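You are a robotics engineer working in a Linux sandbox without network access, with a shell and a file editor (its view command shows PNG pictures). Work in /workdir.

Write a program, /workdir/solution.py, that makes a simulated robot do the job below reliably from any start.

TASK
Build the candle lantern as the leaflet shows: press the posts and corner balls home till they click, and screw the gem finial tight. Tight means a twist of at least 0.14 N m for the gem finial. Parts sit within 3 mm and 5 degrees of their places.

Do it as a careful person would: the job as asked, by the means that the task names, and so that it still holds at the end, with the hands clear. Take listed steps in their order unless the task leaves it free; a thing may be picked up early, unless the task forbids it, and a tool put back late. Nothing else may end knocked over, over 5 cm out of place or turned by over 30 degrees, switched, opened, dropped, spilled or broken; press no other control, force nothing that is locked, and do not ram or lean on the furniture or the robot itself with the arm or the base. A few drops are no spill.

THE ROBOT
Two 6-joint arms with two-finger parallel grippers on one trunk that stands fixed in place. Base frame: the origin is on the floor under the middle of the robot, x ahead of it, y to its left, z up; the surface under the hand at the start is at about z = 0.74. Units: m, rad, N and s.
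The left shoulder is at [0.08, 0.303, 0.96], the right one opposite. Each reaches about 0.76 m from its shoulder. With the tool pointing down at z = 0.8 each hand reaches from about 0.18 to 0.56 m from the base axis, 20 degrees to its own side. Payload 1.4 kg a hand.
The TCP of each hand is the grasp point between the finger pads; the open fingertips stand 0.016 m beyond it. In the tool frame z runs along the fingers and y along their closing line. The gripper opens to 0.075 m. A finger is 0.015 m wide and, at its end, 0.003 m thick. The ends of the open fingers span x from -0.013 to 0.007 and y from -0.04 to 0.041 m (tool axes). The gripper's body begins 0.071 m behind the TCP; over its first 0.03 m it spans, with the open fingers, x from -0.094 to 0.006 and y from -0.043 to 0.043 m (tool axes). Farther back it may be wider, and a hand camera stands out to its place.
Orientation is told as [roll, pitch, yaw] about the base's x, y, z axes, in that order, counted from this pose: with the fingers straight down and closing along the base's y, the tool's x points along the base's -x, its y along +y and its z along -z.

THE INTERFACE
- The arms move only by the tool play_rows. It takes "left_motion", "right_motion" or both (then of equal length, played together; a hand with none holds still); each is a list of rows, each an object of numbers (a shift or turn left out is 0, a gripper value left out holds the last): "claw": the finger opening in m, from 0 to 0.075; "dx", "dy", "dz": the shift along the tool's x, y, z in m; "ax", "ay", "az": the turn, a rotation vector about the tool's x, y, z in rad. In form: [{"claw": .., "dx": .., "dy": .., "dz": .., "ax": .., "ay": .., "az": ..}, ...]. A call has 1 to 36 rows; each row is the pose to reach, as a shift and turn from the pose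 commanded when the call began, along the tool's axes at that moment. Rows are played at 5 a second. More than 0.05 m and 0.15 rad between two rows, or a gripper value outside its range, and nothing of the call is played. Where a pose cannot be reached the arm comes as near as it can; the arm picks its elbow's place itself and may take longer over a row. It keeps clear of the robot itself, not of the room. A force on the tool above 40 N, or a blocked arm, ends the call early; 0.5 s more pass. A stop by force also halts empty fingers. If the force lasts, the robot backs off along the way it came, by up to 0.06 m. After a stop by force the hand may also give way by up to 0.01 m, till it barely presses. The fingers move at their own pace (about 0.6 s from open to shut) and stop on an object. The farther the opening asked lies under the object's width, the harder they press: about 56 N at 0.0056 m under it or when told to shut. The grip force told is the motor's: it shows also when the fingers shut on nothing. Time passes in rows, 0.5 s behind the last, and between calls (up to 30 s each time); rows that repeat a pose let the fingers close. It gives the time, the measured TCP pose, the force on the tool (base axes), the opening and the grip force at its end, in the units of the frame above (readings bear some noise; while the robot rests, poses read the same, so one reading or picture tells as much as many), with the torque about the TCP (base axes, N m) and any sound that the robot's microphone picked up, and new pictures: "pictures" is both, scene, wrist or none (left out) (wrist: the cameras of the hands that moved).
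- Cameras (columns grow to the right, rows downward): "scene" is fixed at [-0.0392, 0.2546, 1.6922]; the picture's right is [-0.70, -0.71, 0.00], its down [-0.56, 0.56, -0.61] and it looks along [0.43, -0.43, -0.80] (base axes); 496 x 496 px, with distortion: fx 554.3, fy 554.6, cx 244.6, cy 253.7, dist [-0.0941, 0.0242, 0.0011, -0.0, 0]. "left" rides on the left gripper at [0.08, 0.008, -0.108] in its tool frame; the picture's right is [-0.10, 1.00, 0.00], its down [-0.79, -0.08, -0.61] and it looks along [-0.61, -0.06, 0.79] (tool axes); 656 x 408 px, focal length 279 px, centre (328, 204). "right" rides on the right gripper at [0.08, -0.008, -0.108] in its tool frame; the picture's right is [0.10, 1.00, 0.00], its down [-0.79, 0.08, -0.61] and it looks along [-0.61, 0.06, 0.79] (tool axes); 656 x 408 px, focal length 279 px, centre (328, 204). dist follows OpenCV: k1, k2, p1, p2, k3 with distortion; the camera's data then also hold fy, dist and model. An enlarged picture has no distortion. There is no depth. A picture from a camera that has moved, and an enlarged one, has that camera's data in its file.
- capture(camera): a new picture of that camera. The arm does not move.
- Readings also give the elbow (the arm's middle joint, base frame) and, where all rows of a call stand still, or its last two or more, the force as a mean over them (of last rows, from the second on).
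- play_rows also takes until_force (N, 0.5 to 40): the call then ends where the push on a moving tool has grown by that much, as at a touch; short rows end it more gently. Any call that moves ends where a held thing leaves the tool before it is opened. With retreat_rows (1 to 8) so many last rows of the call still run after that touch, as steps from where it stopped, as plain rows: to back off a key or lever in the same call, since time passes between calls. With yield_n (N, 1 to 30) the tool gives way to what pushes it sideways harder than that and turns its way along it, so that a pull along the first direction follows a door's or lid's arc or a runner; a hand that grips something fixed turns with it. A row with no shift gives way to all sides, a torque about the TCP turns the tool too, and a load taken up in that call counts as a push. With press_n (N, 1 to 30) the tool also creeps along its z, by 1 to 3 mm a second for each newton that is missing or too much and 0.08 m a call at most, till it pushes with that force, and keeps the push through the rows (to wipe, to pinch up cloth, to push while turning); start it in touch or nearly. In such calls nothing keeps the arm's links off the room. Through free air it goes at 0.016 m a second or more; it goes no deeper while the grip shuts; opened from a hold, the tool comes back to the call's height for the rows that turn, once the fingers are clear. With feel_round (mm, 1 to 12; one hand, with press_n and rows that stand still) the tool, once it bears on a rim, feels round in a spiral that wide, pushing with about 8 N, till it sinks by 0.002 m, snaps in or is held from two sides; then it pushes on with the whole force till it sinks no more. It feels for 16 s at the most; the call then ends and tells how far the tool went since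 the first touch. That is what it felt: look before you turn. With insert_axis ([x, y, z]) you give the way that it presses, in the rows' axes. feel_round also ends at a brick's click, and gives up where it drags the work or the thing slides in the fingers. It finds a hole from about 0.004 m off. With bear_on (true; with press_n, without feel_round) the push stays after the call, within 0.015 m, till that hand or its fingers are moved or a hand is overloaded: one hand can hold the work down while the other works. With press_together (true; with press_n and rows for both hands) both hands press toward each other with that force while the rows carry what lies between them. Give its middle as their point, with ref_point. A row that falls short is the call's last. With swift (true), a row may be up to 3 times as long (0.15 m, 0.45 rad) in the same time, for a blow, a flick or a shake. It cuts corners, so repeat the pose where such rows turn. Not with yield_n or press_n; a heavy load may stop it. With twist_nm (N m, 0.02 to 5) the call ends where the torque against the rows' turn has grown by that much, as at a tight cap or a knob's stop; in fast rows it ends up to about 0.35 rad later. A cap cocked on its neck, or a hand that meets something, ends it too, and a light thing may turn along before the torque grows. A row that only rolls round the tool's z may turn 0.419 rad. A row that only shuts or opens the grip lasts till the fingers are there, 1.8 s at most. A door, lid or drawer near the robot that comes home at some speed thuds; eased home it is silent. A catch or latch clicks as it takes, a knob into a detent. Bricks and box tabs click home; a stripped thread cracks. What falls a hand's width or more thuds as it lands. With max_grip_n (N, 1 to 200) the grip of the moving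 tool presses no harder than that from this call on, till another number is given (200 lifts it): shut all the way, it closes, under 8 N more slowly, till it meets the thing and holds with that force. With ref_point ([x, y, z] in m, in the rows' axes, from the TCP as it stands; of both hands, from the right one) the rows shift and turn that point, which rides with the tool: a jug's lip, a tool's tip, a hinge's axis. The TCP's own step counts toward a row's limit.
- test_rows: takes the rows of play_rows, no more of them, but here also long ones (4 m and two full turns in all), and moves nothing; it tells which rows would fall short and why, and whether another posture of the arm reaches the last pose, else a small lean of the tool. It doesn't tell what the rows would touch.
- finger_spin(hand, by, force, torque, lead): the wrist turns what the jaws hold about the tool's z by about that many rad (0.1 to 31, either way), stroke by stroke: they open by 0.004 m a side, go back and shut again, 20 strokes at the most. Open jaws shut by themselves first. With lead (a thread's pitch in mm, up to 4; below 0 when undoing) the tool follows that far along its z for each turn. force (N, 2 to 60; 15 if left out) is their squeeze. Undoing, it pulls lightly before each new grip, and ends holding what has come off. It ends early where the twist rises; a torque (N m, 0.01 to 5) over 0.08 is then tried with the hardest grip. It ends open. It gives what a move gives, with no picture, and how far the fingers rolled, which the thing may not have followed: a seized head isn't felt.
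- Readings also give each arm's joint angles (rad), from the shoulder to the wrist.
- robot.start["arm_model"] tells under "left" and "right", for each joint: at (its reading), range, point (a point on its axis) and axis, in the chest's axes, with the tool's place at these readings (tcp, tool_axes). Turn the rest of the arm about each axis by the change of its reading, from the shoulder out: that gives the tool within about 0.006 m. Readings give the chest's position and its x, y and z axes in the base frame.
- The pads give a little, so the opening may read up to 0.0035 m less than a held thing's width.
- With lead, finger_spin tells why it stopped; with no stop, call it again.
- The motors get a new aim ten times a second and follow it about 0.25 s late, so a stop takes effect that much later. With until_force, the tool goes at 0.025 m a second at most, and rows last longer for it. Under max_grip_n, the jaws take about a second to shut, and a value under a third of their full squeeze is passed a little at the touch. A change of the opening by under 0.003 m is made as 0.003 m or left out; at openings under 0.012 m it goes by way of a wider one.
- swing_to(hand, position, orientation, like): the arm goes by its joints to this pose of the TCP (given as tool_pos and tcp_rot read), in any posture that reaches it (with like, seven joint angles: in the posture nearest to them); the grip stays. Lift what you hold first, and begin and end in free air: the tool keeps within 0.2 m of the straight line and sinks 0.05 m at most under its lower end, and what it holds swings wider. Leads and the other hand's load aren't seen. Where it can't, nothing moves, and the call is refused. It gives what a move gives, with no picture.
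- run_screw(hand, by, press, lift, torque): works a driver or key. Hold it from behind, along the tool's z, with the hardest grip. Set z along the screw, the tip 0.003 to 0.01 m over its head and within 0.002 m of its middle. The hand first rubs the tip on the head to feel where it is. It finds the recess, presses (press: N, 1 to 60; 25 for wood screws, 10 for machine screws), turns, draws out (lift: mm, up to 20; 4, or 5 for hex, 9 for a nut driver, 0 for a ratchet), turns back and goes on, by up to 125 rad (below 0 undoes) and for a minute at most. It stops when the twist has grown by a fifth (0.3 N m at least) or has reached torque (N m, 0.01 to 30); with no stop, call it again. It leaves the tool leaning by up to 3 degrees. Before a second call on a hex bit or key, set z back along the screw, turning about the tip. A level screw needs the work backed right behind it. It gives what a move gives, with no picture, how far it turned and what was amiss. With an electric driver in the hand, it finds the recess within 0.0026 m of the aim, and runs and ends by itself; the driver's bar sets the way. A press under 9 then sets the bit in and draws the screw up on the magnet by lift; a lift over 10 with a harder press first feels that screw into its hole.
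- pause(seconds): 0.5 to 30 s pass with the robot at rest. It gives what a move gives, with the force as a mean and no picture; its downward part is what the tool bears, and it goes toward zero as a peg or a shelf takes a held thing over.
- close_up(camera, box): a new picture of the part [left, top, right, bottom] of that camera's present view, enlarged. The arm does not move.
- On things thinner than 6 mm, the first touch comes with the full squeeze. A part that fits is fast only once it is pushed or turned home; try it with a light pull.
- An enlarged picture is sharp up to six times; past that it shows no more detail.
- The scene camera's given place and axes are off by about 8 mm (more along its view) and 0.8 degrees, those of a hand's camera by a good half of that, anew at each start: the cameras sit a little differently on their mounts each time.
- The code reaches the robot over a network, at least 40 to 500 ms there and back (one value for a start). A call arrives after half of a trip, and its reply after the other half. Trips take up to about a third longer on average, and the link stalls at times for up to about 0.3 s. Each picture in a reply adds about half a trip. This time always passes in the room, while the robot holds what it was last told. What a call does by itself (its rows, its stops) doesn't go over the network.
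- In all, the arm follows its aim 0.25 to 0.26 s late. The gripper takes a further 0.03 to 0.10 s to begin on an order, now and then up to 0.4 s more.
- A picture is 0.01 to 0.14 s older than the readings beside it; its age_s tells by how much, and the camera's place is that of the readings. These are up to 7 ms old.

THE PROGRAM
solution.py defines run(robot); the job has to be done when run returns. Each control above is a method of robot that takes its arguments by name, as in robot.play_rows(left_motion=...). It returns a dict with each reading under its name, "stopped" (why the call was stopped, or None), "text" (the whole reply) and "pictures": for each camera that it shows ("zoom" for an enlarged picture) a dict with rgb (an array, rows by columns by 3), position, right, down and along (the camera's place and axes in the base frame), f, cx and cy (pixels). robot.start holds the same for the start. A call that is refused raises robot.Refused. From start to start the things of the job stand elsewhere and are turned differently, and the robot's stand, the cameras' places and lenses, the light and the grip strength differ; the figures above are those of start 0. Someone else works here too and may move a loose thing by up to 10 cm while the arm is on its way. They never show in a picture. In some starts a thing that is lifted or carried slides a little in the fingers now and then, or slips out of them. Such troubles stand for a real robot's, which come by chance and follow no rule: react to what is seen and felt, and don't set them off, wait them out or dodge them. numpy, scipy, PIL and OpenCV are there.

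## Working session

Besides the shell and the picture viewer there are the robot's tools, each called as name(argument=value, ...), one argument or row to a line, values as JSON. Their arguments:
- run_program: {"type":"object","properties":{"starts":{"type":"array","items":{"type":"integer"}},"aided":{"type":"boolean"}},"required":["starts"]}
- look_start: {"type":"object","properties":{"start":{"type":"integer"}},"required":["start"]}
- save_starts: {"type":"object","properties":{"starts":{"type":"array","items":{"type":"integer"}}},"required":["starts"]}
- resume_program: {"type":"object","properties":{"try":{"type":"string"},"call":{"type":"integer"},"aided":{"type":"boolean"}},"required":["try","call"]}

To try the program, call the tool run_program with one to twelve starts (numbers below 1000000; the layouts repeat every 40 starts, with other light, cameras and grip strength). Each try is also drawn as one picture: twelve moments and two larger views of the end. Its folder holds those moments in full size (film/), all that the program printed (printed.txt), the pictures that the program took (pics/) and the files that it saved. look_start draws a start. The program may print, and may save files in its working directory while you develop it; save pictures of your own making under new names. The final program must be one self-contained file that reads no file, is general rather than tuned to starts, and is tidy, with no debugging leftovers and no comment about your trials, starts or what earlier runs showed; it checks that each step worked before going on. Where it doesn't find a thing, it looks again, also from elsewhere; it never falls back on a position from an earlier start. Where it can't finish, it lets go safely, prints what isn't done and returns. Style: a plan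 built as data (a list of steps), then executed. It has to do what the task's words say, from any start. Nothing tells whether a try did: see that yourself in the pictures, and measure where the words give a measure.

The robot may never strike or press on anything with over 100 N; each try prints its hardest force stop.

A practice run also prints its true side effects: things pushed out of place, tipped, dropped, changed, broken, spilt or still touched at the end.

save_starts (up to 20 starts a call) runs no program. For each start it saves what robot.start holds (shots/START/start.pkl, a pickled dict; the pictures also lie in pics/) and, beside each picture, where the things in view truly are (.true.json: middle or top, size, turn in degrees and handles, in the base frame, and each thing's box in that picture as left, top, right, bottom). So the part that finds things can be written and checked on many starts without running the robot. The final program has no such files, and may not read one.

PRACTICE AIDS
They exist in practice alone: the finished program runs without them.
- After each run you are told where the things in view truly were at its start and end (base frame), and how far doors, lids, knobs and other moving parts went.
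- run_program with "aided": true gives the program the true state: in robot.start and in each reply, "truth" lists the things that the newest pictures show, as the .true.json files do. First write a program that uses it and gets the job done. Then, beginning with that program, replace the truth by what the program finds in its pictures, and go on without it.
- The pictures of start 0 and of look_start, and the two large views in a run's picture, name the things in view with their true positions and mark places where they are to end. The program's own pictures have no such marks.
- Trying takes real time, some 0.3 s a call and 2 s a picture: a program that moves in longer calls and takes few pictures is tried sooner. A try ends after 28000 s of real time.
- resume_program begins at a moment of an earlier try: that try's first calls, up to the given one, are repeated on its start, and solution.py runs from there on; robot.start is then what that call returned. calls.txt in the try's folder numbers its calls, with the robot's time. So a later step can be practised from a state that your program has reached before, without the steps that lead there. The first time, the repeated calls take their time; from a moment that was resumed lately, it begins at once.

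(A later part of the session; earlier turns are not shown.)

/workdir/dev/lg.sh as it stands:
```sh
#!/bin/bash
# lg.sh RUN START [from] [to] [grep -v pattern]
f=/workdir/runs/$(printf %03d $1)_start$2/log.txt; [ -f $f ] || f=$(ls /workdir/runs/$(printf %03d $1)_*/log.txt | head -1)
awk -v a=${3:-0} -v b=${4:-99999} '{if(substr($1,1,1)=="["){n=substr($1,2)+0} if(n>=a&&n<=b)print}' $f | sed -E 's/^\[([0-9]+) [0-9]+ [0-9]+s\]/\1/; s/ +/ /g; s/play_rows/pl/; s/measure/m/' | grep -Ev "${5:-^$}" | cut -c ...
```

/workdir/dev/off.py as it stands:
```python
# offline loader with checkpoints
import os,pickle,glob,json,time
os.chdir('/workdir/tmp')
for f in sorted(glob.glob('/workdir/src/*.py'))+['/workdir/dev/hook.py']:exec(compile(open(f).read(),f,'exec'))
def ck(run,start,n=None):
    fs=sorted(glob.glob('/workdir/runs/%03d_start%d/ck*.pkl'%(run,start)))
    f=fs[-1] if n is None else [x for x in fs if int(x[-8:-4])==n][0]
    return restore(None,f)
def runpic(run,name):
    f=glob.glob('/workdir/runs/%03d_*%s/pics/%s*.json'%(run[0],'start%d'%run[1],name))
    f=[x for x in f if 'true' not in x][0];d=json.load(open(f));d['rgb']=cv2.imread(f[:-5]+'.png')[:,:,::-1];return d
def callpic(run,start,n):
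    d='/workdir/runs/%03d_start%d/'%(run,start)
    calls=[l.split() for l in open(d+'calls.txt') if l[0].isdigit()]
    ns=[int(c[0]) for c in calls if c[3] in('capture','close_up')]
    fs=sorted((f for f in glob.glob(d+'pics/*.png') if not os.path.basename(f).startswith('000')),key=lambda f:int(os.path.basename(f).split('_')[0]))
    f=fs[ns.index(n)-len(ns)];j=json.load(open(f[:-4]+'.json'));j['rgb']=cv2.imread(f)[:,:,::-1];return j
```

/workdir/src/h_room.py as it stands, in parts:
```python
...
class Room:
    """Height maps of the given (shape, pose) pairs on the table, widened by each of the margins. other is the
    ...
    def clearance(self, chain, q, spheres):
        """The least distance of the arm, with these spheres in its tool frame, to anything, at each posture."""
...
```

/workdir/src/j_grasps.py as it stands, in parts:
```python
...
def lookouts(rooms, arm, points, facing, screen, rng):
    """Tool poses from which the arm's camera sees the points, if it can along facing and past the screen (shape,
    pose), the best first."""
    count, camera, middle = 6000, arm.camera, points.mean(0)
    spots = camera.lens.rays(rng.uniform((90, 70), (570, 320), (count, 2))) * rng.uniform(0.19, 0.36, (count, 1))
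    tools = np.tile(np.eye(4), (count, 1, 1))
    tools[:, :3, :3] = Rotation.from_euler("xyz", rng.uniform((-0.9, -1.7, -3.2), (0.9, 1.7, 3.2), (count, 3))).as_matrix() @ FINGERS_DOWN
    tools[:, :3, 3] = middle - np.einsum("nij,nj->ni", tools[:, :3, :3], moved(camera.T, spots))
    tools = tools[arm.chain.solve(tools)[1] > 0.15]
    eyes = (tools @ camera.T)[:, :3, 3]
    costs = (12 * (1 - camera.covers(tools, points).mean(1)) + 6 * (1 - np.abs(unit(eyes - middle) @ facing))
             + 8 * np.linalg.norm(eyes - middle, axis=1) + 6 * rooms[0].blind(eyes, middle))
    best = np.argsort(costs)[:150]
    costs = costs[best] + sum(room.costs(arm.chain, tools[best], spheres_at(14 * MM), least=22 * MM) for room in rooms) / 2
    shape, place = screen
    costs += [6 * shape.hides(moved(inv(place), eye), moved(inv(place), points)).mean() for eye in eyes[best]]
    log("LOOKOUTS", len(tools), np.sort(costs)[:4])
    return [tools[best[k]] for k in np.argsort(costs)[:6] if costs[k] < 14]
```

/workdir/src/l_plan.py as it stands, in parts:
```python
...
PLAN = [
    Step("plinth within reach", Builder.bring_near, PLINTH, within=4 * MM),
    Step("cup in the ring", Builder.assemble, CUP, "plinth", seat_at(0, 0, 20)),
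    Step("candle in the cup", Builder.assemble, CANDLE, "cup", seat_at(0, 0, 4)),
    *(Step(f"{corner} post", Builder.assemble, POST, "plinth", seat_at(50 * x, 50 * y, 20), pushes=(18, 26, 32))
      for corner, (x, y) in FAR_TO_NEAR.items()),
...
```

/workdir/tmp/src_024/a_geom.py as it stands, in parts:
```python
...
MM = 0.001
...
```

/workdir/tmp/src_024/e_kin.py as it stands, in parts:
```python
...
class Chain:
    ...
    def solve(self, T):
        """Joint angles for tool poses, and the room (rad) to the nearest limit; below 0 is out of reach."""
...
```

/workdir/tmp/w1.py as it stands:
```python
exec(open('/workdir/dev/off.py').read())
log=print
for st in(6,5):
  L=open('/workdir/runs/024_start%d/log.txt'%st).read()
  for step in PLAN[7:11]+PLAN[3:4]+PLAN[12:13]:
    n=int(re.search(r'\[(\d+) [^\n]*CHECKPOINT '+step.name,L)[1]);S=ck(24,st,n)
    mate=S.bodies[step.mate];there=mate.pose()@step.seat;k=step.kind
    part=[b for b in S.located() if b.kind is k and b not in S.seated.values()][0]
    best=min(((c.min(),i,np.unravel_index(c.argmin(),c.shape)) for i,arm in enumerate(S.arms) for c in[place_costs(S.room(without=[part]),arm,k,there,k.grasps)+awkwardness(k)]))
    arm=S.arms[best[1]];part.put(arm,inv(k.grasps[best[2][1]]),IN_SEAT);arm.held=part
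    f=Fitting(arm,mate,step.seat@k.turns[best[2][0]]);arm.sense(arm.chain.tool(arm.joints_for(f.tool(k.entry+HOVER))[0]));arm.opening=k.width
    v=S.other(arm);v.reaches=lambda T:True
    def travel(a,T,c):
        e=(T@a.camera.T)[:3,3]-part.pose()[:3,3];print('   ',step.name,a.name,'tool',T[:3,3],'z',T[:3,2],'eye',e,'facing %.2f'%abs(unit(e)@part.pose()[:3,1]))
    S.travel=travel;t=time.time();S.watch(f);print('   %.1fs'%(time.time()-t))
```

```bash
cd /workdir; sed -i 's/for st in(6,5)/for st in(5,)/' tmp/w1.py; cat > tmp/w2.py <<'E'
src=open('/workdir/tmp/w1.py').read().replace("log=print","""log=print
_c=Room.costs
def c(s,chain,tools,spheres,lifts=(),least=.3*MM):
    if len(tools)==150:
        q,room=chain.solve(tools);o=s.other;a=s.clearance(chain,q,spheres);s.other=None;b=s.clearance(chain,q,spheres);s.other=o
        print(np.percentile(a,[10,50,90,100])/MM,np.percentile(b,[10,50,90,100])/MM,np.percentile(room,[10,50,90]))
    return _c(s,chain,tools,spheres,lifts,least)
Room.costs=c""").replace("PLAN[7:11]+PLAN[3:4]+PLAN[12:13]","PLAN[7:9]")
exec(src)
E
python tmp/w2.py
```

```text
[-32.32   7.98  21.    21.  ] [-23.02  21.    21.    21.  ] [0.19 0.45 0.75]
[-35.29   6.46  21.    21.  ] [-23.02  21.    21.    21.  ] [0.19 0.45 0.75]
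LOOKOUTS 992 [1000002.77 1000003.06 1000003.15 1000003.34]
   0.6s
[-26.59  20.81  21.    21.  ] [-2.03 21.   21.   21.  ] [0.19 0.45 0.78]
[-26.59  21.    21.    21.  ] [-2.03 21.   21.   21.  ] [0.19 0.45 0.78]
LOOKOUTS 1041 [1000002.72 1000002.82 1000002.92 1000002.94]
   0.4s
```

```bash
cd /workdir; sed -i 's/spheres_at(14 \* MM), least=22 \* MM/spheres_at(14 * MM), least=19 * MM/' src/j_grasps.py; python tmp/w1.py
```

```text
LOOKOUTS 992 [3.64 3.65 4.28 4.68]
    mirror pane at the back left tool [ 0.16 -0.13  1.02] z [ 0.7  -0.55 -0.46] eye [-0.33 -0.02  0.13] facing 0.90
   0.4s
LOOKOUTS 1041 [3.04 3.12 3.15 3.21]
    left lattice pane left tool [0.24 0.12 0.88] z [ 0.28 -0.64 -0.72] eye [-0.17  0.22  0.05] facing 0.92
   0.4s
LOOKOUTS 866 [3.58 3.66 3.73 3.77]
    right lattice pane left tool [0.23 0.05 0.92] z [-0.2  -0.92 -0.34] eye [-0.13  0.26  0.14] facing 0.89
   0.3s
LOOKOUTS 1013 [2.85 3.2  3.23 3.36]
    front lattice pane right tool [ 0.07 -0.04  0.93] z [ 0.58  0.55 -0.6 ] eye [-0.3  -0.04  0.05] facing 0.97
   0.3s
LOOKOUTS 1126 [4.35 4.87 5.19 5.2 ]
    far left post left tool [0.33 0.1  0.87] z [ 0.65 -0.2  -0.73] eye [-0.15  0.16  0.1 ] facing 0.82
   0.3s
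LOOKOUTS 1046 [2.27 2.36 2.37 2.49]
    far left ball left tool [0.36 0.05 0.95] z [ 0.27 -0.89 -0.36] eye [0.08 0.22 0.01] facing 0.99
   0.3s
```

run_program(
  starts=[0,2,4,6,9,12,14,19],
)

```text
start 0: the program ran to its end; ended at 884 s after 760 calls; force stops 0; side effects: none; picture: runs/025_start0/film.png
truly, at the start (base frame, m): lantern plinth middle [0.487, -0.206, 0.753], turned -164.0 degrees; mirror pane middle [0.289, 0.076, 0.797], turned -88.0 degrees; lattice pane middle [0.357, 0.078, 0.797], turned -88.0 degrees; lattice pane middle [0.425, 0.081, 0.797], turned -88.0 degrees; lattice pane middle [0.493, 0.084, 0.797], turned -88.0 degrees; candle cup middle [0.275, -0.359, 0.76], turned 64.0 degrees; battery candle middle [0.289, -0.499, 0.781], turned -176.0 degrees; top frame middle [0.437, -0.395, 0.759], turned -15.0 degrees; lantern roof middle [0.483, -0.562, 0.774], turned -90.0 degrees; grooved post middle [0.296, -0.044, 0.808], turned -88.0 degrees; grooved post middle [0.364, -0.041, 0.808], turned -88.0 degrees; grooved post middle [0.432, -0.038, 0.808], turned -88.0 degrees; grooved post middle [0.5, -0.035, 0.808], turned -88.0 degrees; gem finial middle [0.298, -0.585, 0.76], turned -90.0 degrees; corner ball middle [0.246, -0.549, 0.751], turned 23.0 degrees; corner ball middle [0.358, -0.52, 0.758], turned 5.0 degrees
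truly, at the end (base frame, m): lantern plinth middle [0.379, -0.226, 0.753], turned -152.0 degrees; mirror pane middle [0.422, -0.201, 0.809], turned 118.0 degrees; lattice pane middle [0.355, -0.182, 0.809], turned -152.0 degrees; lattice pane middle [0.403, -0.27, 0.809], turned -152.0 degrees; lattice pane middle [0.266, -0.345, 0.749], turned -127.0 degrees; candle cup middle [0.379, -0.227, 0.772], turned -160.0 degrees; battery candle middle [0.38, -0.227, 0.797], turned 5.0 degrees; top frame middle [0.437, -0.395, 0.759], turned -15.0 degrees; lantern roof middle [0.483, -0.562, 0.774], turned -90.0 degrees; grooved post middle [0.447, -0.246, 0.808], turned -62.0 degrees; grooved post middle [0.399, -0.158, 0.808], turned 118.0 degrees; grooved post middle [0.311, -0.205, 0.808], turned -152.0 degrees; grooved post middle [0.359, -0.293, 0.808], turned -62.0 degrees; gem finial middle [0.298, -0.585, 0.76], turned -90.0 degrees; corner ball middle [0.246, -0.549, 0.751], turned 23.0 degrees; corner ball middle [0.358, -0.52, 0.758], turned 5.0 degrees
STOP front lattice pane no hand can take the pane 3
calls 760 done 10 248 fingers do not get round post 3; 422 fingers do not get round pane 1; 639 seat for pane 3 has moved; 744 pane 3 is not where it should be; 754 pane 3 is not where it should be; 759 no hand can take pane 3; 759 no hand can take pane 3; 759 no hand can take pane 3; 759 no hand can take pane 3; 759 no hand can take pane 3; 759 no hand can take pane 3

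start 2: the program ran to its end; ended at 1919 s after 1235 calls; force stops 0; side effects: lantern ball2 is still touched; picture: runs/025_start2/film.png
truly, at the start (base frame, m): lantern plinth middle [0.4, -0.069, 0.753], turned -82.0 degrees; mirror pane middle [0.326, 0.182, 0.797], turned -88.0 degrees; lattice pane middle [0.394, 0.184, 0.797], turned -88.0 degrees; lattice pane middle [0.462, 0.186, 0.797], turned -88.0 degrees; lattice pane middle [0.53, 0.188, 0.797], turned -88.0 degrees; candle cup middle [0.343, -0.502, 0.76], turned 61.0 degrees; battery candle middle [0.478, -0.48, 0.781], turned -25.0 degrees; top frame middle [0.48, -0.285, 0.759], turned 88.0 degrees; lantern roof middle [0.564, -0.488, 0.774], turned 5.0 degrees; grooved post middle [0.331, 0.062, 0.808], turned -88.0 degrees; grooved post middle [0.399, 0.064, 0.808], turned -88.0 degrees; grooved post middle [0.467, 0.066, 0.808], turned -88.0 degrees; grooved post middle [0.535, 0.068, 0.808], turned -88.0 degrees; gem finial middle [0.314, -0.419, 0.76], turned -87.0 degrees; corner ball middle [0.507, -0.398, 0.758], turned 72.0 degrees; corner ball middle [0.266, -0.358, 0.75], turned 103.0 degrees
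truly, at the end (base frame, m): lantern plinth middle [0.327, -0.079, 0.753], turned -69.0 degrees; mirror pane middle [0.373, -0.062, 0.809], turned -69.0 degrees; lattice pane middle [0.308, -0.033, 0.809], turned 21.0 degrees; lattice pane middle [0.346, -0.126, 0.809], turned -159.0 degrees; lattice pane middle [0.28, -0.097, 0.809], turned -69.0 degrees; candle cup middle [0.326, -0.079, 0.772], turned -142.0 degrees; battery candle middle [0.325, -0.079, 0.797], turned -114.0 degrees; top frame middle [0.326, -0.078, 0.871], turned 111.0 degrees; lantern roof middle [0.564, -0.488, 0.774], turned 5.0 degrees; grooved post middle [0.391, -0.108, 0.808], turned -159.0 degrees; grooved post middle [0.355, -0.015, 0.808], turned -69.0 degrees; grooved post middle [0.262, -0.051, 0.808], turned -69.0 degrees; grooved post middle [0.298, -0.144, 0.808], turned -159.0 degrees; gem finial middle [0.314, -0.419, 0.76], turned -87.0 degrees; corner ball middle [0.395, -0.109, 0.885], turned 116.0 degrees; corner ball middle [0.266, -0.358, 0.75], turned 103.0 degrees
STOP near left ball the ball 4 does not go home
While clearing the left hand: there is no place to put the ball 4 down.
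While clearing the left hand: there is no place to put the ball 4 down.
calls 1235 done 14 649 fingers do not get round pane 3; 662 fingers do not get round pane 3; 937 ball 4 does not go home; 956 row 10 steps farther than a row can; nothing mov; 973 row 10 steps farther than a row can; nothing mov; 991 ball 4 does not go home; 1015 row 10 steps farther than a row can; nothing mov; 1034 ball 4 does not go home; 1087 ball 4 does not go home; 1120 ball 4 does not go home; 1142 ball 4 doe

start 4: the program ran to its end; ended at 1205 s after 1021 calls; force stops 0; side effects: none; picture: runs/025_start4/film.png
truly, at the start (base frame, m): lantern plinth middle [0.511, -0.227, 0.753], turned -9.0 degrees; mirror pane middle [0.333, 0.087, 0.797], turned -90.0 degrees; lattice pane middle [0.401, 0.087, 0.797], turned -90.0 degrees; lattice pane middle [0.469, 0.088, 0.797], turned -90.0 degrees; lattice pane middle [0.537, 0.088, 0.797], turned -90.0 degrees; candle cup middle [0.319, -0.394, 0.76], turned -111.0 degrees; battery candle middle [0.294, -0.47, 0.777], turned 43.0 degrees; top frame middle [0.504, -0.415, 0.759], turned -87.0 degrees; lantern roof middle [0.541, -0.55, 0.774], turned -87.0 degrees; grooved post middle [0.335, -0.033, 0.808], turned -90.0 degrees; grooved post middle [0.403, -0.033, 0.808], turned -90.0 degrees; grooved post middle [0.471, -0.032, 0.808], turned -90.0 degrees; grooved post middle [0.539, -0.032, 0.808], turned -90.0 degrees; gem finial middle [0.464, -0.53, 0.76], turned 70.0 degrees; corner ball middle [0.472, -0.591, 0.758], turned -165.0 degrees; corner ball middle [0.272, -0.566, 0.75], turned -1.0 degrees
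truly, at the end (base frame, m): lantern plinth middle [0.397, -0.235, 0.753], turned -10.0 degrees; mirror pane middle [0.446, -0.244, 0.809], turned -100.0 degrees; lattice pane middle [0.405, -0.186, 0.809], turned 170.0 degrees; lattice pane middle [0.389, -0.284, 0.809], turned 170.0 degrees; lattice pane middle [0.348, -0.227, 0.809], turned -100.0 degrees; candle cup middle [0.397, -0.235, 0.772], turned -92.0 degrees; battery candle middle [0.396, -0.235, 0.797], turned 171.0 degrees; top frame middle [0.396, -0.236, 0.871], turned -10.0 degrees; lantern roof middle [0.541, -0.548, 0.774], turned -87.0 degrees; grooved post middle [0.455, -0.194, 0.808], turned -10.0 degrees; grooved post middle [0.438, -0.293, 0.808], turned 170.0 degrees; grooved post middle [0.356, -0.177, 0.808], turned -100.0 degrees; grooved post middle [0.339, -0.276, 0.808], turned -100.0 degrees; gem finial middle [0.464, -0.527, 0.76], turned 70.0 degrees; corner ball middle [0.335, -0.279, 0.885], turned 142.0 degrees; corner ball middle [0.272, -0.566, 0.75], turned -1.0 degrees
STOP near right ball no hand can take the ball 4
calls 1021 done 15 398 fingers do not get round pane 1; 427 plinth is not where it should be; 607 fingers do not get round pane 3; 836 hole of ball 2 does not show; 875 fingers do not get round ball 3; 911 ball 3 does not go home; 933 ball 3 does not go home; 962 ball 3 does not go home; 1020 no hand can take ball 4; 1020 no hand can take ball 4; 1020 no hand can take ball 4; 1020 no hand can take ball 4; 1020 no ha

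start 6: the program ran to its end; ended at 1685 s after 1214 calls; force stops 0; side effects: lantern ball3 is still touched; picture: runs/025_start6/film.png
truly, at the start (base frame, m): lantern plinth middle [0.436, -0.208, 0.753], turned 13.0 degrees; mirror pane middle [0.341, 0.069, 0.797], turned -89.0 degrees; lattice pane middle [0.409, 0.071, 0.797], turned -89.0 degrees; lattice pane middle [0.477, 0.072, 0.797], turned -89.0 degrees; lattice pane middle [0.545, 0.073, 0.797], turned -89.0 degrees; candle cup middle [0.344, -0.387, 0.76], turned 77.0 degrees; battery candle middle [0.385, -0.463, 0.781], turned -78.0 degrees; top frame middle [0.504, -0.409, 0.759], turned 22.0 degrees; lantern roof middle [0.527, -0.634, 0.771], turned 98.0 degrees; grooved post middle [0.345, -0.051, 0.808], turned -89.0 degrees; grooved post middle [0.413, -0.049, 0.808], turned -89.0 degrees; grooved post middle [0.481, -0.048, 0.808], turned -89.0 degrees; grooved post middle [0.549, -0.047, 0.808], turned -89.0 degrees; gem finial middle [0.36, -0.549, 0.76], turned -117.0 degrees; corner ball middle [0.428, -0.601, 0.758], turned 139.0 degrees; corner ball middle [0.403, -0.53, 0.758], turned -90.0 degrees
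truly, at the end (base frame, m): lantern plinth middle [0.367, -0.207, 0.753], turned 12.0 degrees; mirror pane middle [0.416, -0.197, 0.809], turned -78.0 degrees; lattice pane middle [0.357, -0.158, 0.809], turned -168.0 degrees; lattice pane middle [0.379, -0.256, 0.809], turned -168.0 degrees; lattice pane middle [0.318, -0.218, 0.809], turned -77.0 degrees; candle cup middle [0.366, -0.206, 0.772], turned 122.0 degrees; battery candle middle [0.366, -0.206, 0.797], turned -49.0 degrees; top frame middle [0.367, -0.208, 0.871], turned 102.0 degrees; lantern roof middle [0.527, -0.634, 0.771], turned 98.0 degrees; grooved post middle [0.405, -0.147, 0.808], turned 102.0 degrees; grooved post middle [0.426, -0.245, 0.808], turned -78.0 degrees; grooved post middle [0.307, -0.169, 0.808], turned -77.0 degrees; grooved post middle [0.329, -0.266, 0.808], turned -77.0 degrees; gem finial middle [0.36, -0.549, 0.76], turned -117.0 degrees; corner ball middle [0.326, -0.271, 0.885], turned 43.0 degrees; corner ball middle [0.407, -0.144, 0.885], turned 40.0 degrees
STOP near right ball the hands cannot meet at the ball 3
While clearing the right hand: there is no place to put the ball 3 down.
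While clearing the right hand: there is no place to put the ball 3 down.
calls 1214 done 15 88 cup is not where it should be; 578 fingers do not get round pane 3; 704 fingers do not get round frame; 803 ball 4 does not go home; 828 ball 4 does not go home; 853 ball 4 does not go home; 875 ball 4 does not go home; 902 ball 4 does not go home; 927 ball 4 does not go home; 958 ball 4 does not go home; 984 ball 4 does not go home; 1123 ball 2 does not go home; 1202 hands cannot meet at ball

start 9: the program ran to its end; ended at 446 s after 210 calls; force stops 0; side effects: none; picture: runs/025_start9/film.png
truly, at the start (base frame, m): lantern plinth middle [0.423, -0.104, 0.753], turned -26.0 degrees; mirror pane middle [0.232, 0.182, 0.797], turned -93.0 degrees; lattice pane middle [0.299, 0.179, 0.797], turned -93.0 degrees; lattice pane middle [0.367, 0.176, 0.797], turned -93.0 degrees; lattice pane middle [0.435, 0.173, 0.797], turned -93.0 degrees; candle cup middle [0.253, -0.295, 0.76], turned -90.0 degrees; battery candle middle [0.283, -0.413, 0.781], turned 155.0 degrees; top frame middle [0.403, -0.325, 0.759], turned -90.0 degrees; lantern roof middle [0.437, -0.493, 0.774], turned 47.0 degrees; grooved post middle [0.228, 0.062, 0.808], turned -93.0 degrees; grooved post middle [0.296, 0.059, 0.808], turned -93.0 degrees; grooved post middle [0.364, 0.056, 0.808], turned -93.0 degrees; grooved post middle [0.432, 0.053, 0.808], turned -93.0 degrees; gem finial middle [0.159, -0.444, 0.752], turned -164.0 degrees; corner ball middle [0.243, -0.506, 0.758], turned 134.0 degrees; corner ball middle [0.196, -0.363, 0.752], turned -41.0 degrees
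truly, at the end (base frame, m): lantern plinth middle [0.423, -0.104, 0.753], turned -26.0 degrees; mirror pane middle [0.232, 0.182, 0.797], turned -93.0 degrees; lattice pane middle [0.299, 0.179, 0.797], turned -93.0 degrees; lattice pane middle [0.367, 0.176, 0.797], turned -93.0 degrees; lattice pane middle [0.435, 0.173, 0.797], turned -93.0 degrees; battery candle middle [0.283, -0.413, 0.781], turned 155.0 degrees; top frame middle [0.403, -0.325, 0.759], turned -90.0 degrees; lantern roof middle [0.437, -0.493, 0.774], turned 47.0 degrees; grooved post middle [0.228, 0.062, 0.808], turned -93.0 degrees; grooved post middle [0.296, 0.059, 0.808], turned -93.0 degrees; grooved post middle [0.364, 0.056, 0.808], turned -93.0 degrees; grooved post middle [0.432, 0.053, 0.808], turned -93.0 degrees; gem finial middle [0.159, -0.444, 0.752], turned -164.0 degrees; corner ball middle [0.243, -0.506, 0.758], turned 134.0 degrees; corner ball middle [0.196, -0.363, 0.752], turned -41.0 degrees; corner ball middle [0.32, -0.5, 0.758], turned 89.0 degrees
STOP plinth within reach cannot find the finial
calls 210 done 0 86 cannot find finial; 146 cannot find finial; 209 cannot find finial

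start 12: the program ran to its end; ended at 613 s after 418 calls; force stops 0; side effects: lantern plinth on the floor; lantern post0 on the floor; lantern post1 on the floor; lantern post2 on the floor; lantern cup on the floor; lantern candle on the floor; picture: runs/025_start12/film.png
truly, at the start (base frame, m): lantern plinth middle [0.508, -0.144, 0.753], turned 27.0 degrees; mirror pane middle [0.385, 0.129, 0.797], turned -91.0 degrees; lattice pane middle [0.453, 0.128, 0.797], turned -91.0 degrees; lattice pane middle [0.521, 0.127, 0.797], turned -91.0 degrees; lattice pane middle [0.589, 0.126, 0.797], turned -91.0 degrees; candle cup middle [0.422, -0.301, 0.76], turned 172.0 degrees; battery candle middle [0.373, -0.413, 0.781], turned 53.0 degrees; top frame middle [0.553, -0.375, 0.759], turned -90.0 degrees; lantern roof middle [0.58, -0.624, 0.766], turned -114.0 degrees; grooved post middle [0.385, 0.009, 0.808], turned -91.0 degrees; grooved post middle [0.453, 0.008, 0.808], turned -91.0 degrees; grooved post middle [0.521, 0.007, 0.808], turned -91.0 degrees; grooved post middle [0.589, 0.006, 0.808], turned -91.0 degrees; gem finial middle [0.327, -0.551, 0.753], turned 79.0 degrees; corner ball middle [0.435, -0.534, 0.758], turned 43.0 degrees; corner ball middle [0.453, -0.48, 0.758], turned -90.0 degrees
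truly, at the end (base frame, m): lantern plinth middle [0.088, -0.384, 0.013], turned 172.0 degrees; mirror pane middle [0.385, 0.129, 0.797], turned -91.0 degrees; lattice pane middle [0.453, 0.128, 0.797], turned -91.0 degrees; lattice pane middle [0.521, 0.127, 0.797], turned -91.0 degrees; lattice pane middle [0.589, 0.126, 0.797], turned -91.0 degrees; battery candle middle [0.357, -0.29, 0.019], turned -142.0 degrees; top frame middle [0.553, -0.375, 0.759], turned -90.0 degrees; lantern roof middle [0.58, -0.624, 0.766], turned -114.0 degrees; grooved post middle [0.555, 0.481, 0.009], turned 107.0 degrees; grooved post middle [0.589, 0.006, 0.809], turned -91.0 degrees; gem finial middle [0.327, -0.551, 0.753], turned 79.0 degrees; corner ball middle [0.435, -0.534, 0.758], turned 43.0 degrees; corner ball middle [0.453, -0.48, 0.758], turned -90.0 degrees; corner ball middle [0.483, -0.551, 0.758], turned 14.0 degrees; corner ball middle [0.434, -0.414, 0.758], turned 158.0 degrees; roof board middle [0.508, -0.43, 0.758], turned -90.0 degrees
STOP near left post cannot find the plinth
While clearing the left hand: the post 3 is not where it should be.
calls 418 done 5 249 row 10 steps farther than a row can; nothing mov; 252 left arm did not arrive (None); 255 left arm did not arrive (None); 261 plinth is not where it should be; 333 cannot find plinth; 410 cannot find plinth

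start 14: the program ran to its end; ended at 249 s after 217 calls; force stops 0; side effects: none; picture: runs/025_start14/film.png
truly, at the start (base frame, m): lantern plinth middle [0.465, 0.16, 0.753], turned 48.0 degrees; mirror pane middle [0.388, 0.438, 0.797], turned -91.0 degrees; lattice pane middle [0.456, 0.437, 0.797], turned -91.0 degrees; lattice pane middle [0.524, 0.436, 0.797], turned -91.0 degrees; lattice pane middle [0.592, 0.435, 0.797], turned -91.0 degrees; candle cup middle [0.392, -0.004, 0.76], turned 88.0 degrees; battery candle middle [0.311, -0.075, 0.759], turned 94.0 degrees; top frame middle [0.558, -0.058, 0.759], turned 51.0 degrees; lantern roof middle [0.6, -0.215, 0.774], turned -109.0 degrees; grooved post middle [0.388, 0.318, 0.808], turned -91.0 degrees; grooved post middle [0.456, 0.317, 0.808], turned -91.0 degrees; grooved post middle [0.524, 0.316, 0.808], turned -91.0 degrees; grooved post middle [0.592, 0.315, 0.808], turned -91.0 degrees; gem finial middle [0.367, -0.246, 0.76], turned 64.0 degrees; corner ball middle [0.518, -0.211, 0.758], turned 130.0 degrees; corner ball middle [0.432, -0.067, 0.758], turned -73.0 degrees
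truly, at the end (base frame, m): lantern plinth middle [0.387, 0.166, 0.753], turned 48.0 degrees; mirror pane middle [0.388, 0.438, 0.797], turned -91.0 degrees; lattice pane middle [0.456, 0.437, 0.797], turned -91.0 degrees; lattice pane middle [0.524, 0.436, 0.797], turned -91.0 degrees; lattice pane middle [0.592, 0.435, 0.797], turned -91.0 degrees; candle cup middle [0.386, 0.167, 0.772], turned -58.0 degrees; battery candle middle [0.311, -0.075, 0.759], turned 94.0 degrees; top frame middle [0.558, -0.058, 0.759], turned 51.0 degrees; lantern roof middle [0.6, -0.215, 0.774], turned -109.0 degrees; grooved post middle [0.388, 0.318, 0.808], turned -91.0 degrees; grooved post middle [0.456, 0.317, 0.808], turned -91.0 degrees; grooved post middle [0.524, 0.316, 0.808], turned -91.0 degrees; grooved post middle [0.592, 0.315, 0.808], turned -91.0 degrees; gem finial middle [0.367, -0.246, 0.76], turned 64.0 degrees; corner ball middle [0.518, -0.211, 0.758], turned 130.0 degrees; corner ball middle [0.432, -0.067, 0.758], turned -73.0 degrees
STOP candle in the cup no hand can take the candle
calls 217 done 2 96 cup is not where it should be; 183 no hand can take candle; 186 no hand can take candle; 189 no hand can take candle; 192 no hand can take candle; 195 no hand can take candle; 198 no hand can take candle; 201 no hand can take candle; 204 no hand can take candle; 207 no hand can take candle; 210 no hand can take candle; 213 no hand can take candle; 216 no hand can take candle

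start 19: the program ran to its end; ended at 886 s after 857 calls; force stops 0; side effects: none; picture: runs/025_start19/film.png
truly, at the start (base frame, m): lantern plinth middle [0.404, -0.178, 0.753], turned -88.0 degrees; mirror pane middle [0.279, 0.081, 0.797], turned -90.0 degrees; lattice pane middle [0.347, 0.081, 0.797], turned -90.0 degrees; lattice pane middle [0.415, 0.081, 0.797], turned -90.0 degrees; lattice pane middle [0.483, 0.081, 0.797], turned -90.0 degrees; candle cup middle [0.281, -0.355, 0.758], turned -120.0 degrees; battery candle middle [0.344, -0.663, 0.759], turned -178.0 degrees; top frame middle [0.431, -0.368, 0.759], turned 21.0 degrees; lantern roof middle [0.486, -0.557, 0.774], turned -85.0 degrees; grooved post middle [0.28, -0.039, 0.808], turned -90.0 degrees; grooved post middle [0.348, -0.039, 0.808], turned -90.0 degrees; grooved post middle [0.416, -0.039, 0.808], turned -90.0 degrees; grooved post middle [0.484, -0.039, 0.808], turned -90.0 degrees; gem finial middle [0.306, -0.438, 0.76], turned -16.0 degrees; corner ball middle [0.327, -0.495, 0.758], turned -127.0 degrees; corner ball middle [0.256, -0.506, 0.758], turned -179.0 degrees
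truly, at the end (base frame, m): lantern plinth middle [0.404, -0.178, 0.753], turned -87.0 degrees; mirror pane middle [0.454, -0.177, 0.809], turned -88.0 degrees; lattice pane middle [0.401, -0.128, 0.809], turned -177.0 degrees; lattice pane middle [0.405, -0.228, 0.809], turned -177.0 degrees; lattice pane middle [0.353, -0.181, 0.809], turned -87.0 degrees; candle cup middle [0.404, -0.179, 0.772], turned -89.0 degrees; battery candle middle [0.404, -0.18, 0.797], turned -92.0 degrees; top frame middle [0.404, -0.178, 0.871], turned -177.0 degrees; lantern roof middle [0.486, -0.557, 0.774], turned -85.0 degrees; grooved post middle [0.352, -0.13, 0.808], turned 3.0 degrees; grooved post middle [0.456, -0.226, 0.808], turned -177.0 degrees; grooved post middle [0.452, -0.126, 0.808], turned -178.0 degrees; grooved post middle [0.356, -0.23, 0.808], turned -87.0 degrees; gem finial middle [0.306, -0.438, 0.76], turned -16.0 degrees; corner ball middle [0.348, -0.127, 0.885], turned -81.0 degrees; corner ball middle [0.256, -0.506, 0.758], turned -179.0 degrees
STOP near left ball the hands cannot meet at the ball 4
calls 857 done 14 746 ball 1 does not go home; 839 hands cannot meet at ball 4; 840 hands cannot meet at ball 4; 841 hands cannot meet at ball 4; 842 hands cannot meet at ball 4; 843 hands cannot meet at ball 4; 844 hands cannot meet at ball 4; 845 hands cannot meet at ball 4; 846 hands cannot meet at ball 4; 847 hands cannot meet at ball 4; 848 hands cannot meet at ball 4; 849 hands cannot meet at ball 4; 850 hand
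```

```bash
cd /workdir; sort -k2 -n tmp/mem.txt | tail -2
W=170 dev/lg.sh 25 12 225 262 'm [lr] (right|left) '
```

```text
19:10:58 2895 1089 3.54
19:07:58 2951 1032 5.84
225 pl l 1 [-0.93 -1.44 0.7 0.62 -0.36 0. ] F[ 7. -6. -1.] T[0.11 0.03 0. ] w30.8 
226 pl l 1 [ 1.2 0.01 -0.97 -0.18 0.42 0.38] F[-7. 6. -2.] T[-0.07 -0.05 -0.06] w30.8 
227 pl l 1 [-0.98 0.08 -1.38 -0.23 -0.13 -0.2 ] F[-2. 2. -1.] T[-0.01 -0.04 0.01] w30.8 
228 pl l 2 [0. 0. 0. 0. 0. 0.] F[-0. -1. 0.] T[ 0.01 -0.01 0.01] w17.0 
229 pl l 6 [-21.98 1.52 -30.02 -0.4 0.05 -0. ] F[-2. 0. -2.] T[-0.08 -0.03 -0.01] w17.0 
230 m l post 3 True sup 0.69 seen 0.62 surp 1 moved [ 0.6 -0. 0.4 -0. 0.2 -0. ] z2.0
231 m l post 3 True sup 0.69 seen 0.61 surp 0 moved [ 0.1 -0. -0.1 -0. -0.1 0. ] z2.0
231 PLACE costs [ 1.3 1.51 1000000.93]
233 pl l 15 [ 224.62 -117.74 -160.01 22.49 -1.54 31.05] F[0. 0. 1.] T[-0.07 0.02 -0.01] w17.0 
234 m l post 3 True sup 0.79 seen 0.62 surp 0 moved [ 0. -0. 0. 0.2 0.2 -0. ] z2.0
235 m l plinth True sup 0.61 seen 0.28 surp 5 moved [-2.6 -1.8 2.8 -0.4 0.4 0. ] z2.5
235 ALIGN [ 6.73 -0.55 21.63 -0.36 -1.37 0.01]
236 pl l 4 [11.98 -4.13 9.98 0.53 1.2 -0.44] F[-0. 0. 2.] T[0.06 0.03 0.01] w17.0 
237 pl l 4 [-0.23 -0.68 0.29 0.38 -0.41 -0.02] F[ 1. -5. -0.] T[0.02 0.02 0.06] w17.0 
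238 m l post 3 True sup 0.80 seen 0.62 surp 0 moved [-0.1 0.1 -0.1 0.2 0.2 0. ] z2.0
239 m l plinth True sup 0.65 seen 0.31 surp 6 moved [ 2. -0.5 -0.4 -0.1 -0.4 0.1] z2.5
239 ALIGN [-1.78 0.76 4.93 0.28 0.59 0.01]
240 pl l 5 [-0.49 0.59 -0.23 -0.23 -0.63 -0.03] F[2. 0. 1.] T[ 0.06 0.03 -0.02] w17.0 
241 pl l 4 [ 0.57 1.28 -0.34 -0.33 -0.17 0.18] F[ 1. -1. 1.] T[ 0.03 0.07 -0.01] w17.0 
242 pl l 4 [-0.41 -0.65 0.26 0.07 -0.04 0.1 ] F[ 1. -2. 1.] T[ 0.06 0.03 -0.04] w17.0 
243 pl l 4 [-0.62 0.27 0.4 -0.11 0.08 0.1 ] F[-2. 5. -0.] T[-0.02 -0.05 0.03] w17.0 
244 m l post 3 True sup 0.81 seen 0.62 surp 0 moved [ 0.1 -0.1 -0.1 0. 0. 0. ] z2.0
245 m l plinth True sup 0.61 seen 0.30 surp 2 moved [ 1.4 0.3 -0.3 -0. -0.2 0.1] z2.5
245 ALIGN [-0.31 -0.39 7.05 0.02 -0.04 -0.22]
246 pl l 4 [ 9.72 -0.78 12.81 -0.09 -0.05 -0.17] F[-0. -1. 1.] T[ 0.07 -0.01 0. ] w17.0 
246 DOWN [ 0.18 -0.94 1.75 0.04 -0.15 -0.32]
247 pl l 13 [ 4.09 0.36 1. -0.11 0.8 0.64] F[-1. -2. 9.] T[-0.11 -0.53 0.17] w17.3 
247 PUSHED 18 [ -7.57 6.84 -12.14 1.71 0.83 -0.85] 
248 pl l 13 [16.23 -0.22 7.02 -0.27 2.15 0.97] F[-0. -1. 10.] T[-0.12 -0.49 0.08] w17.3 
248 PUSHED 26 [ -7.78 7.15 -12.25 1.79 0.91 -0.9 ] 
249 TROUBLE near left post : row 10 steps farther than a row can; nothing moved
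250 m l post 3 True sup 0.57 seen 0.45 surp 3 moved [ 6.6 -4.2 0.2 -2.4 -4. -0. ] z2.0
250 PLACE costs [ 1.05 3.84 1000000.73]
252 pl l 15 [-38.79 7.27 -30.24 50.42 0.5 74.17] F[2. 0. 6.] T[-0.12 -0.76 0.44] w17.3 
252 TROUBLE near left post : the left arm did not arrive (None)
253 m l post 3 True sup 0.78 seen 0.64 surp 8 moved [-4.2 -8.3 -0.3 -5.4 2.7 1.3] z2.1
253 PLACE costs [ 3.35 3.58 1000000.48]
255 pl l 15 [-51.28 10.44 -10.76 -40.51 -10. -76.33] F[ 3. -5. -1.] T[-0.08 -0.08 -0.27] w17.3 
255 TROUBLE near left post : the left arm did not arrive (None)
256 m l post 3 True sup 0.73 seen 0.65 surp 3 moved [ 0.2 -2.4 0.1 -1.4 0.1 -0.4] z2.3
256 PLACE costs [ 3.52 6.21 1000000.45]
258 pl l 15 [-19.1 26.32 -12.53 30.55 3.9 80.66] F[-2. 5. -2.] T[ 0.01 -0.02 0.03] w17.0 {'heard': 'thud, thud, thud, thud'}
259 m l post 3 True sup 0.70 seen 0.62 surp 2 moved [ 3.2 4.9 0.3 2.7 -1.8 -0.2] z2.3
260 m l plinth False sup 0.09 seen 0.26 surp -1 moved [ 0. -0. 0. -0. 0. -0.] z1.7
261 pl l 2 [ -7.77 -1.47 -18.82 -0.05 -0.1 -0.09] F[-4. 6. -2.] T[-0.03 -0.04 0. ] w17.0 
261 TROUBLE near left post : the plinth is not where it should be
262 test_rows right hand would fall short: row 4, 5, 6 (row 4: the arm would meet the other arm; short by 0.021 m and 0.017 rad; no clear posture reaches the last pose fr
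```

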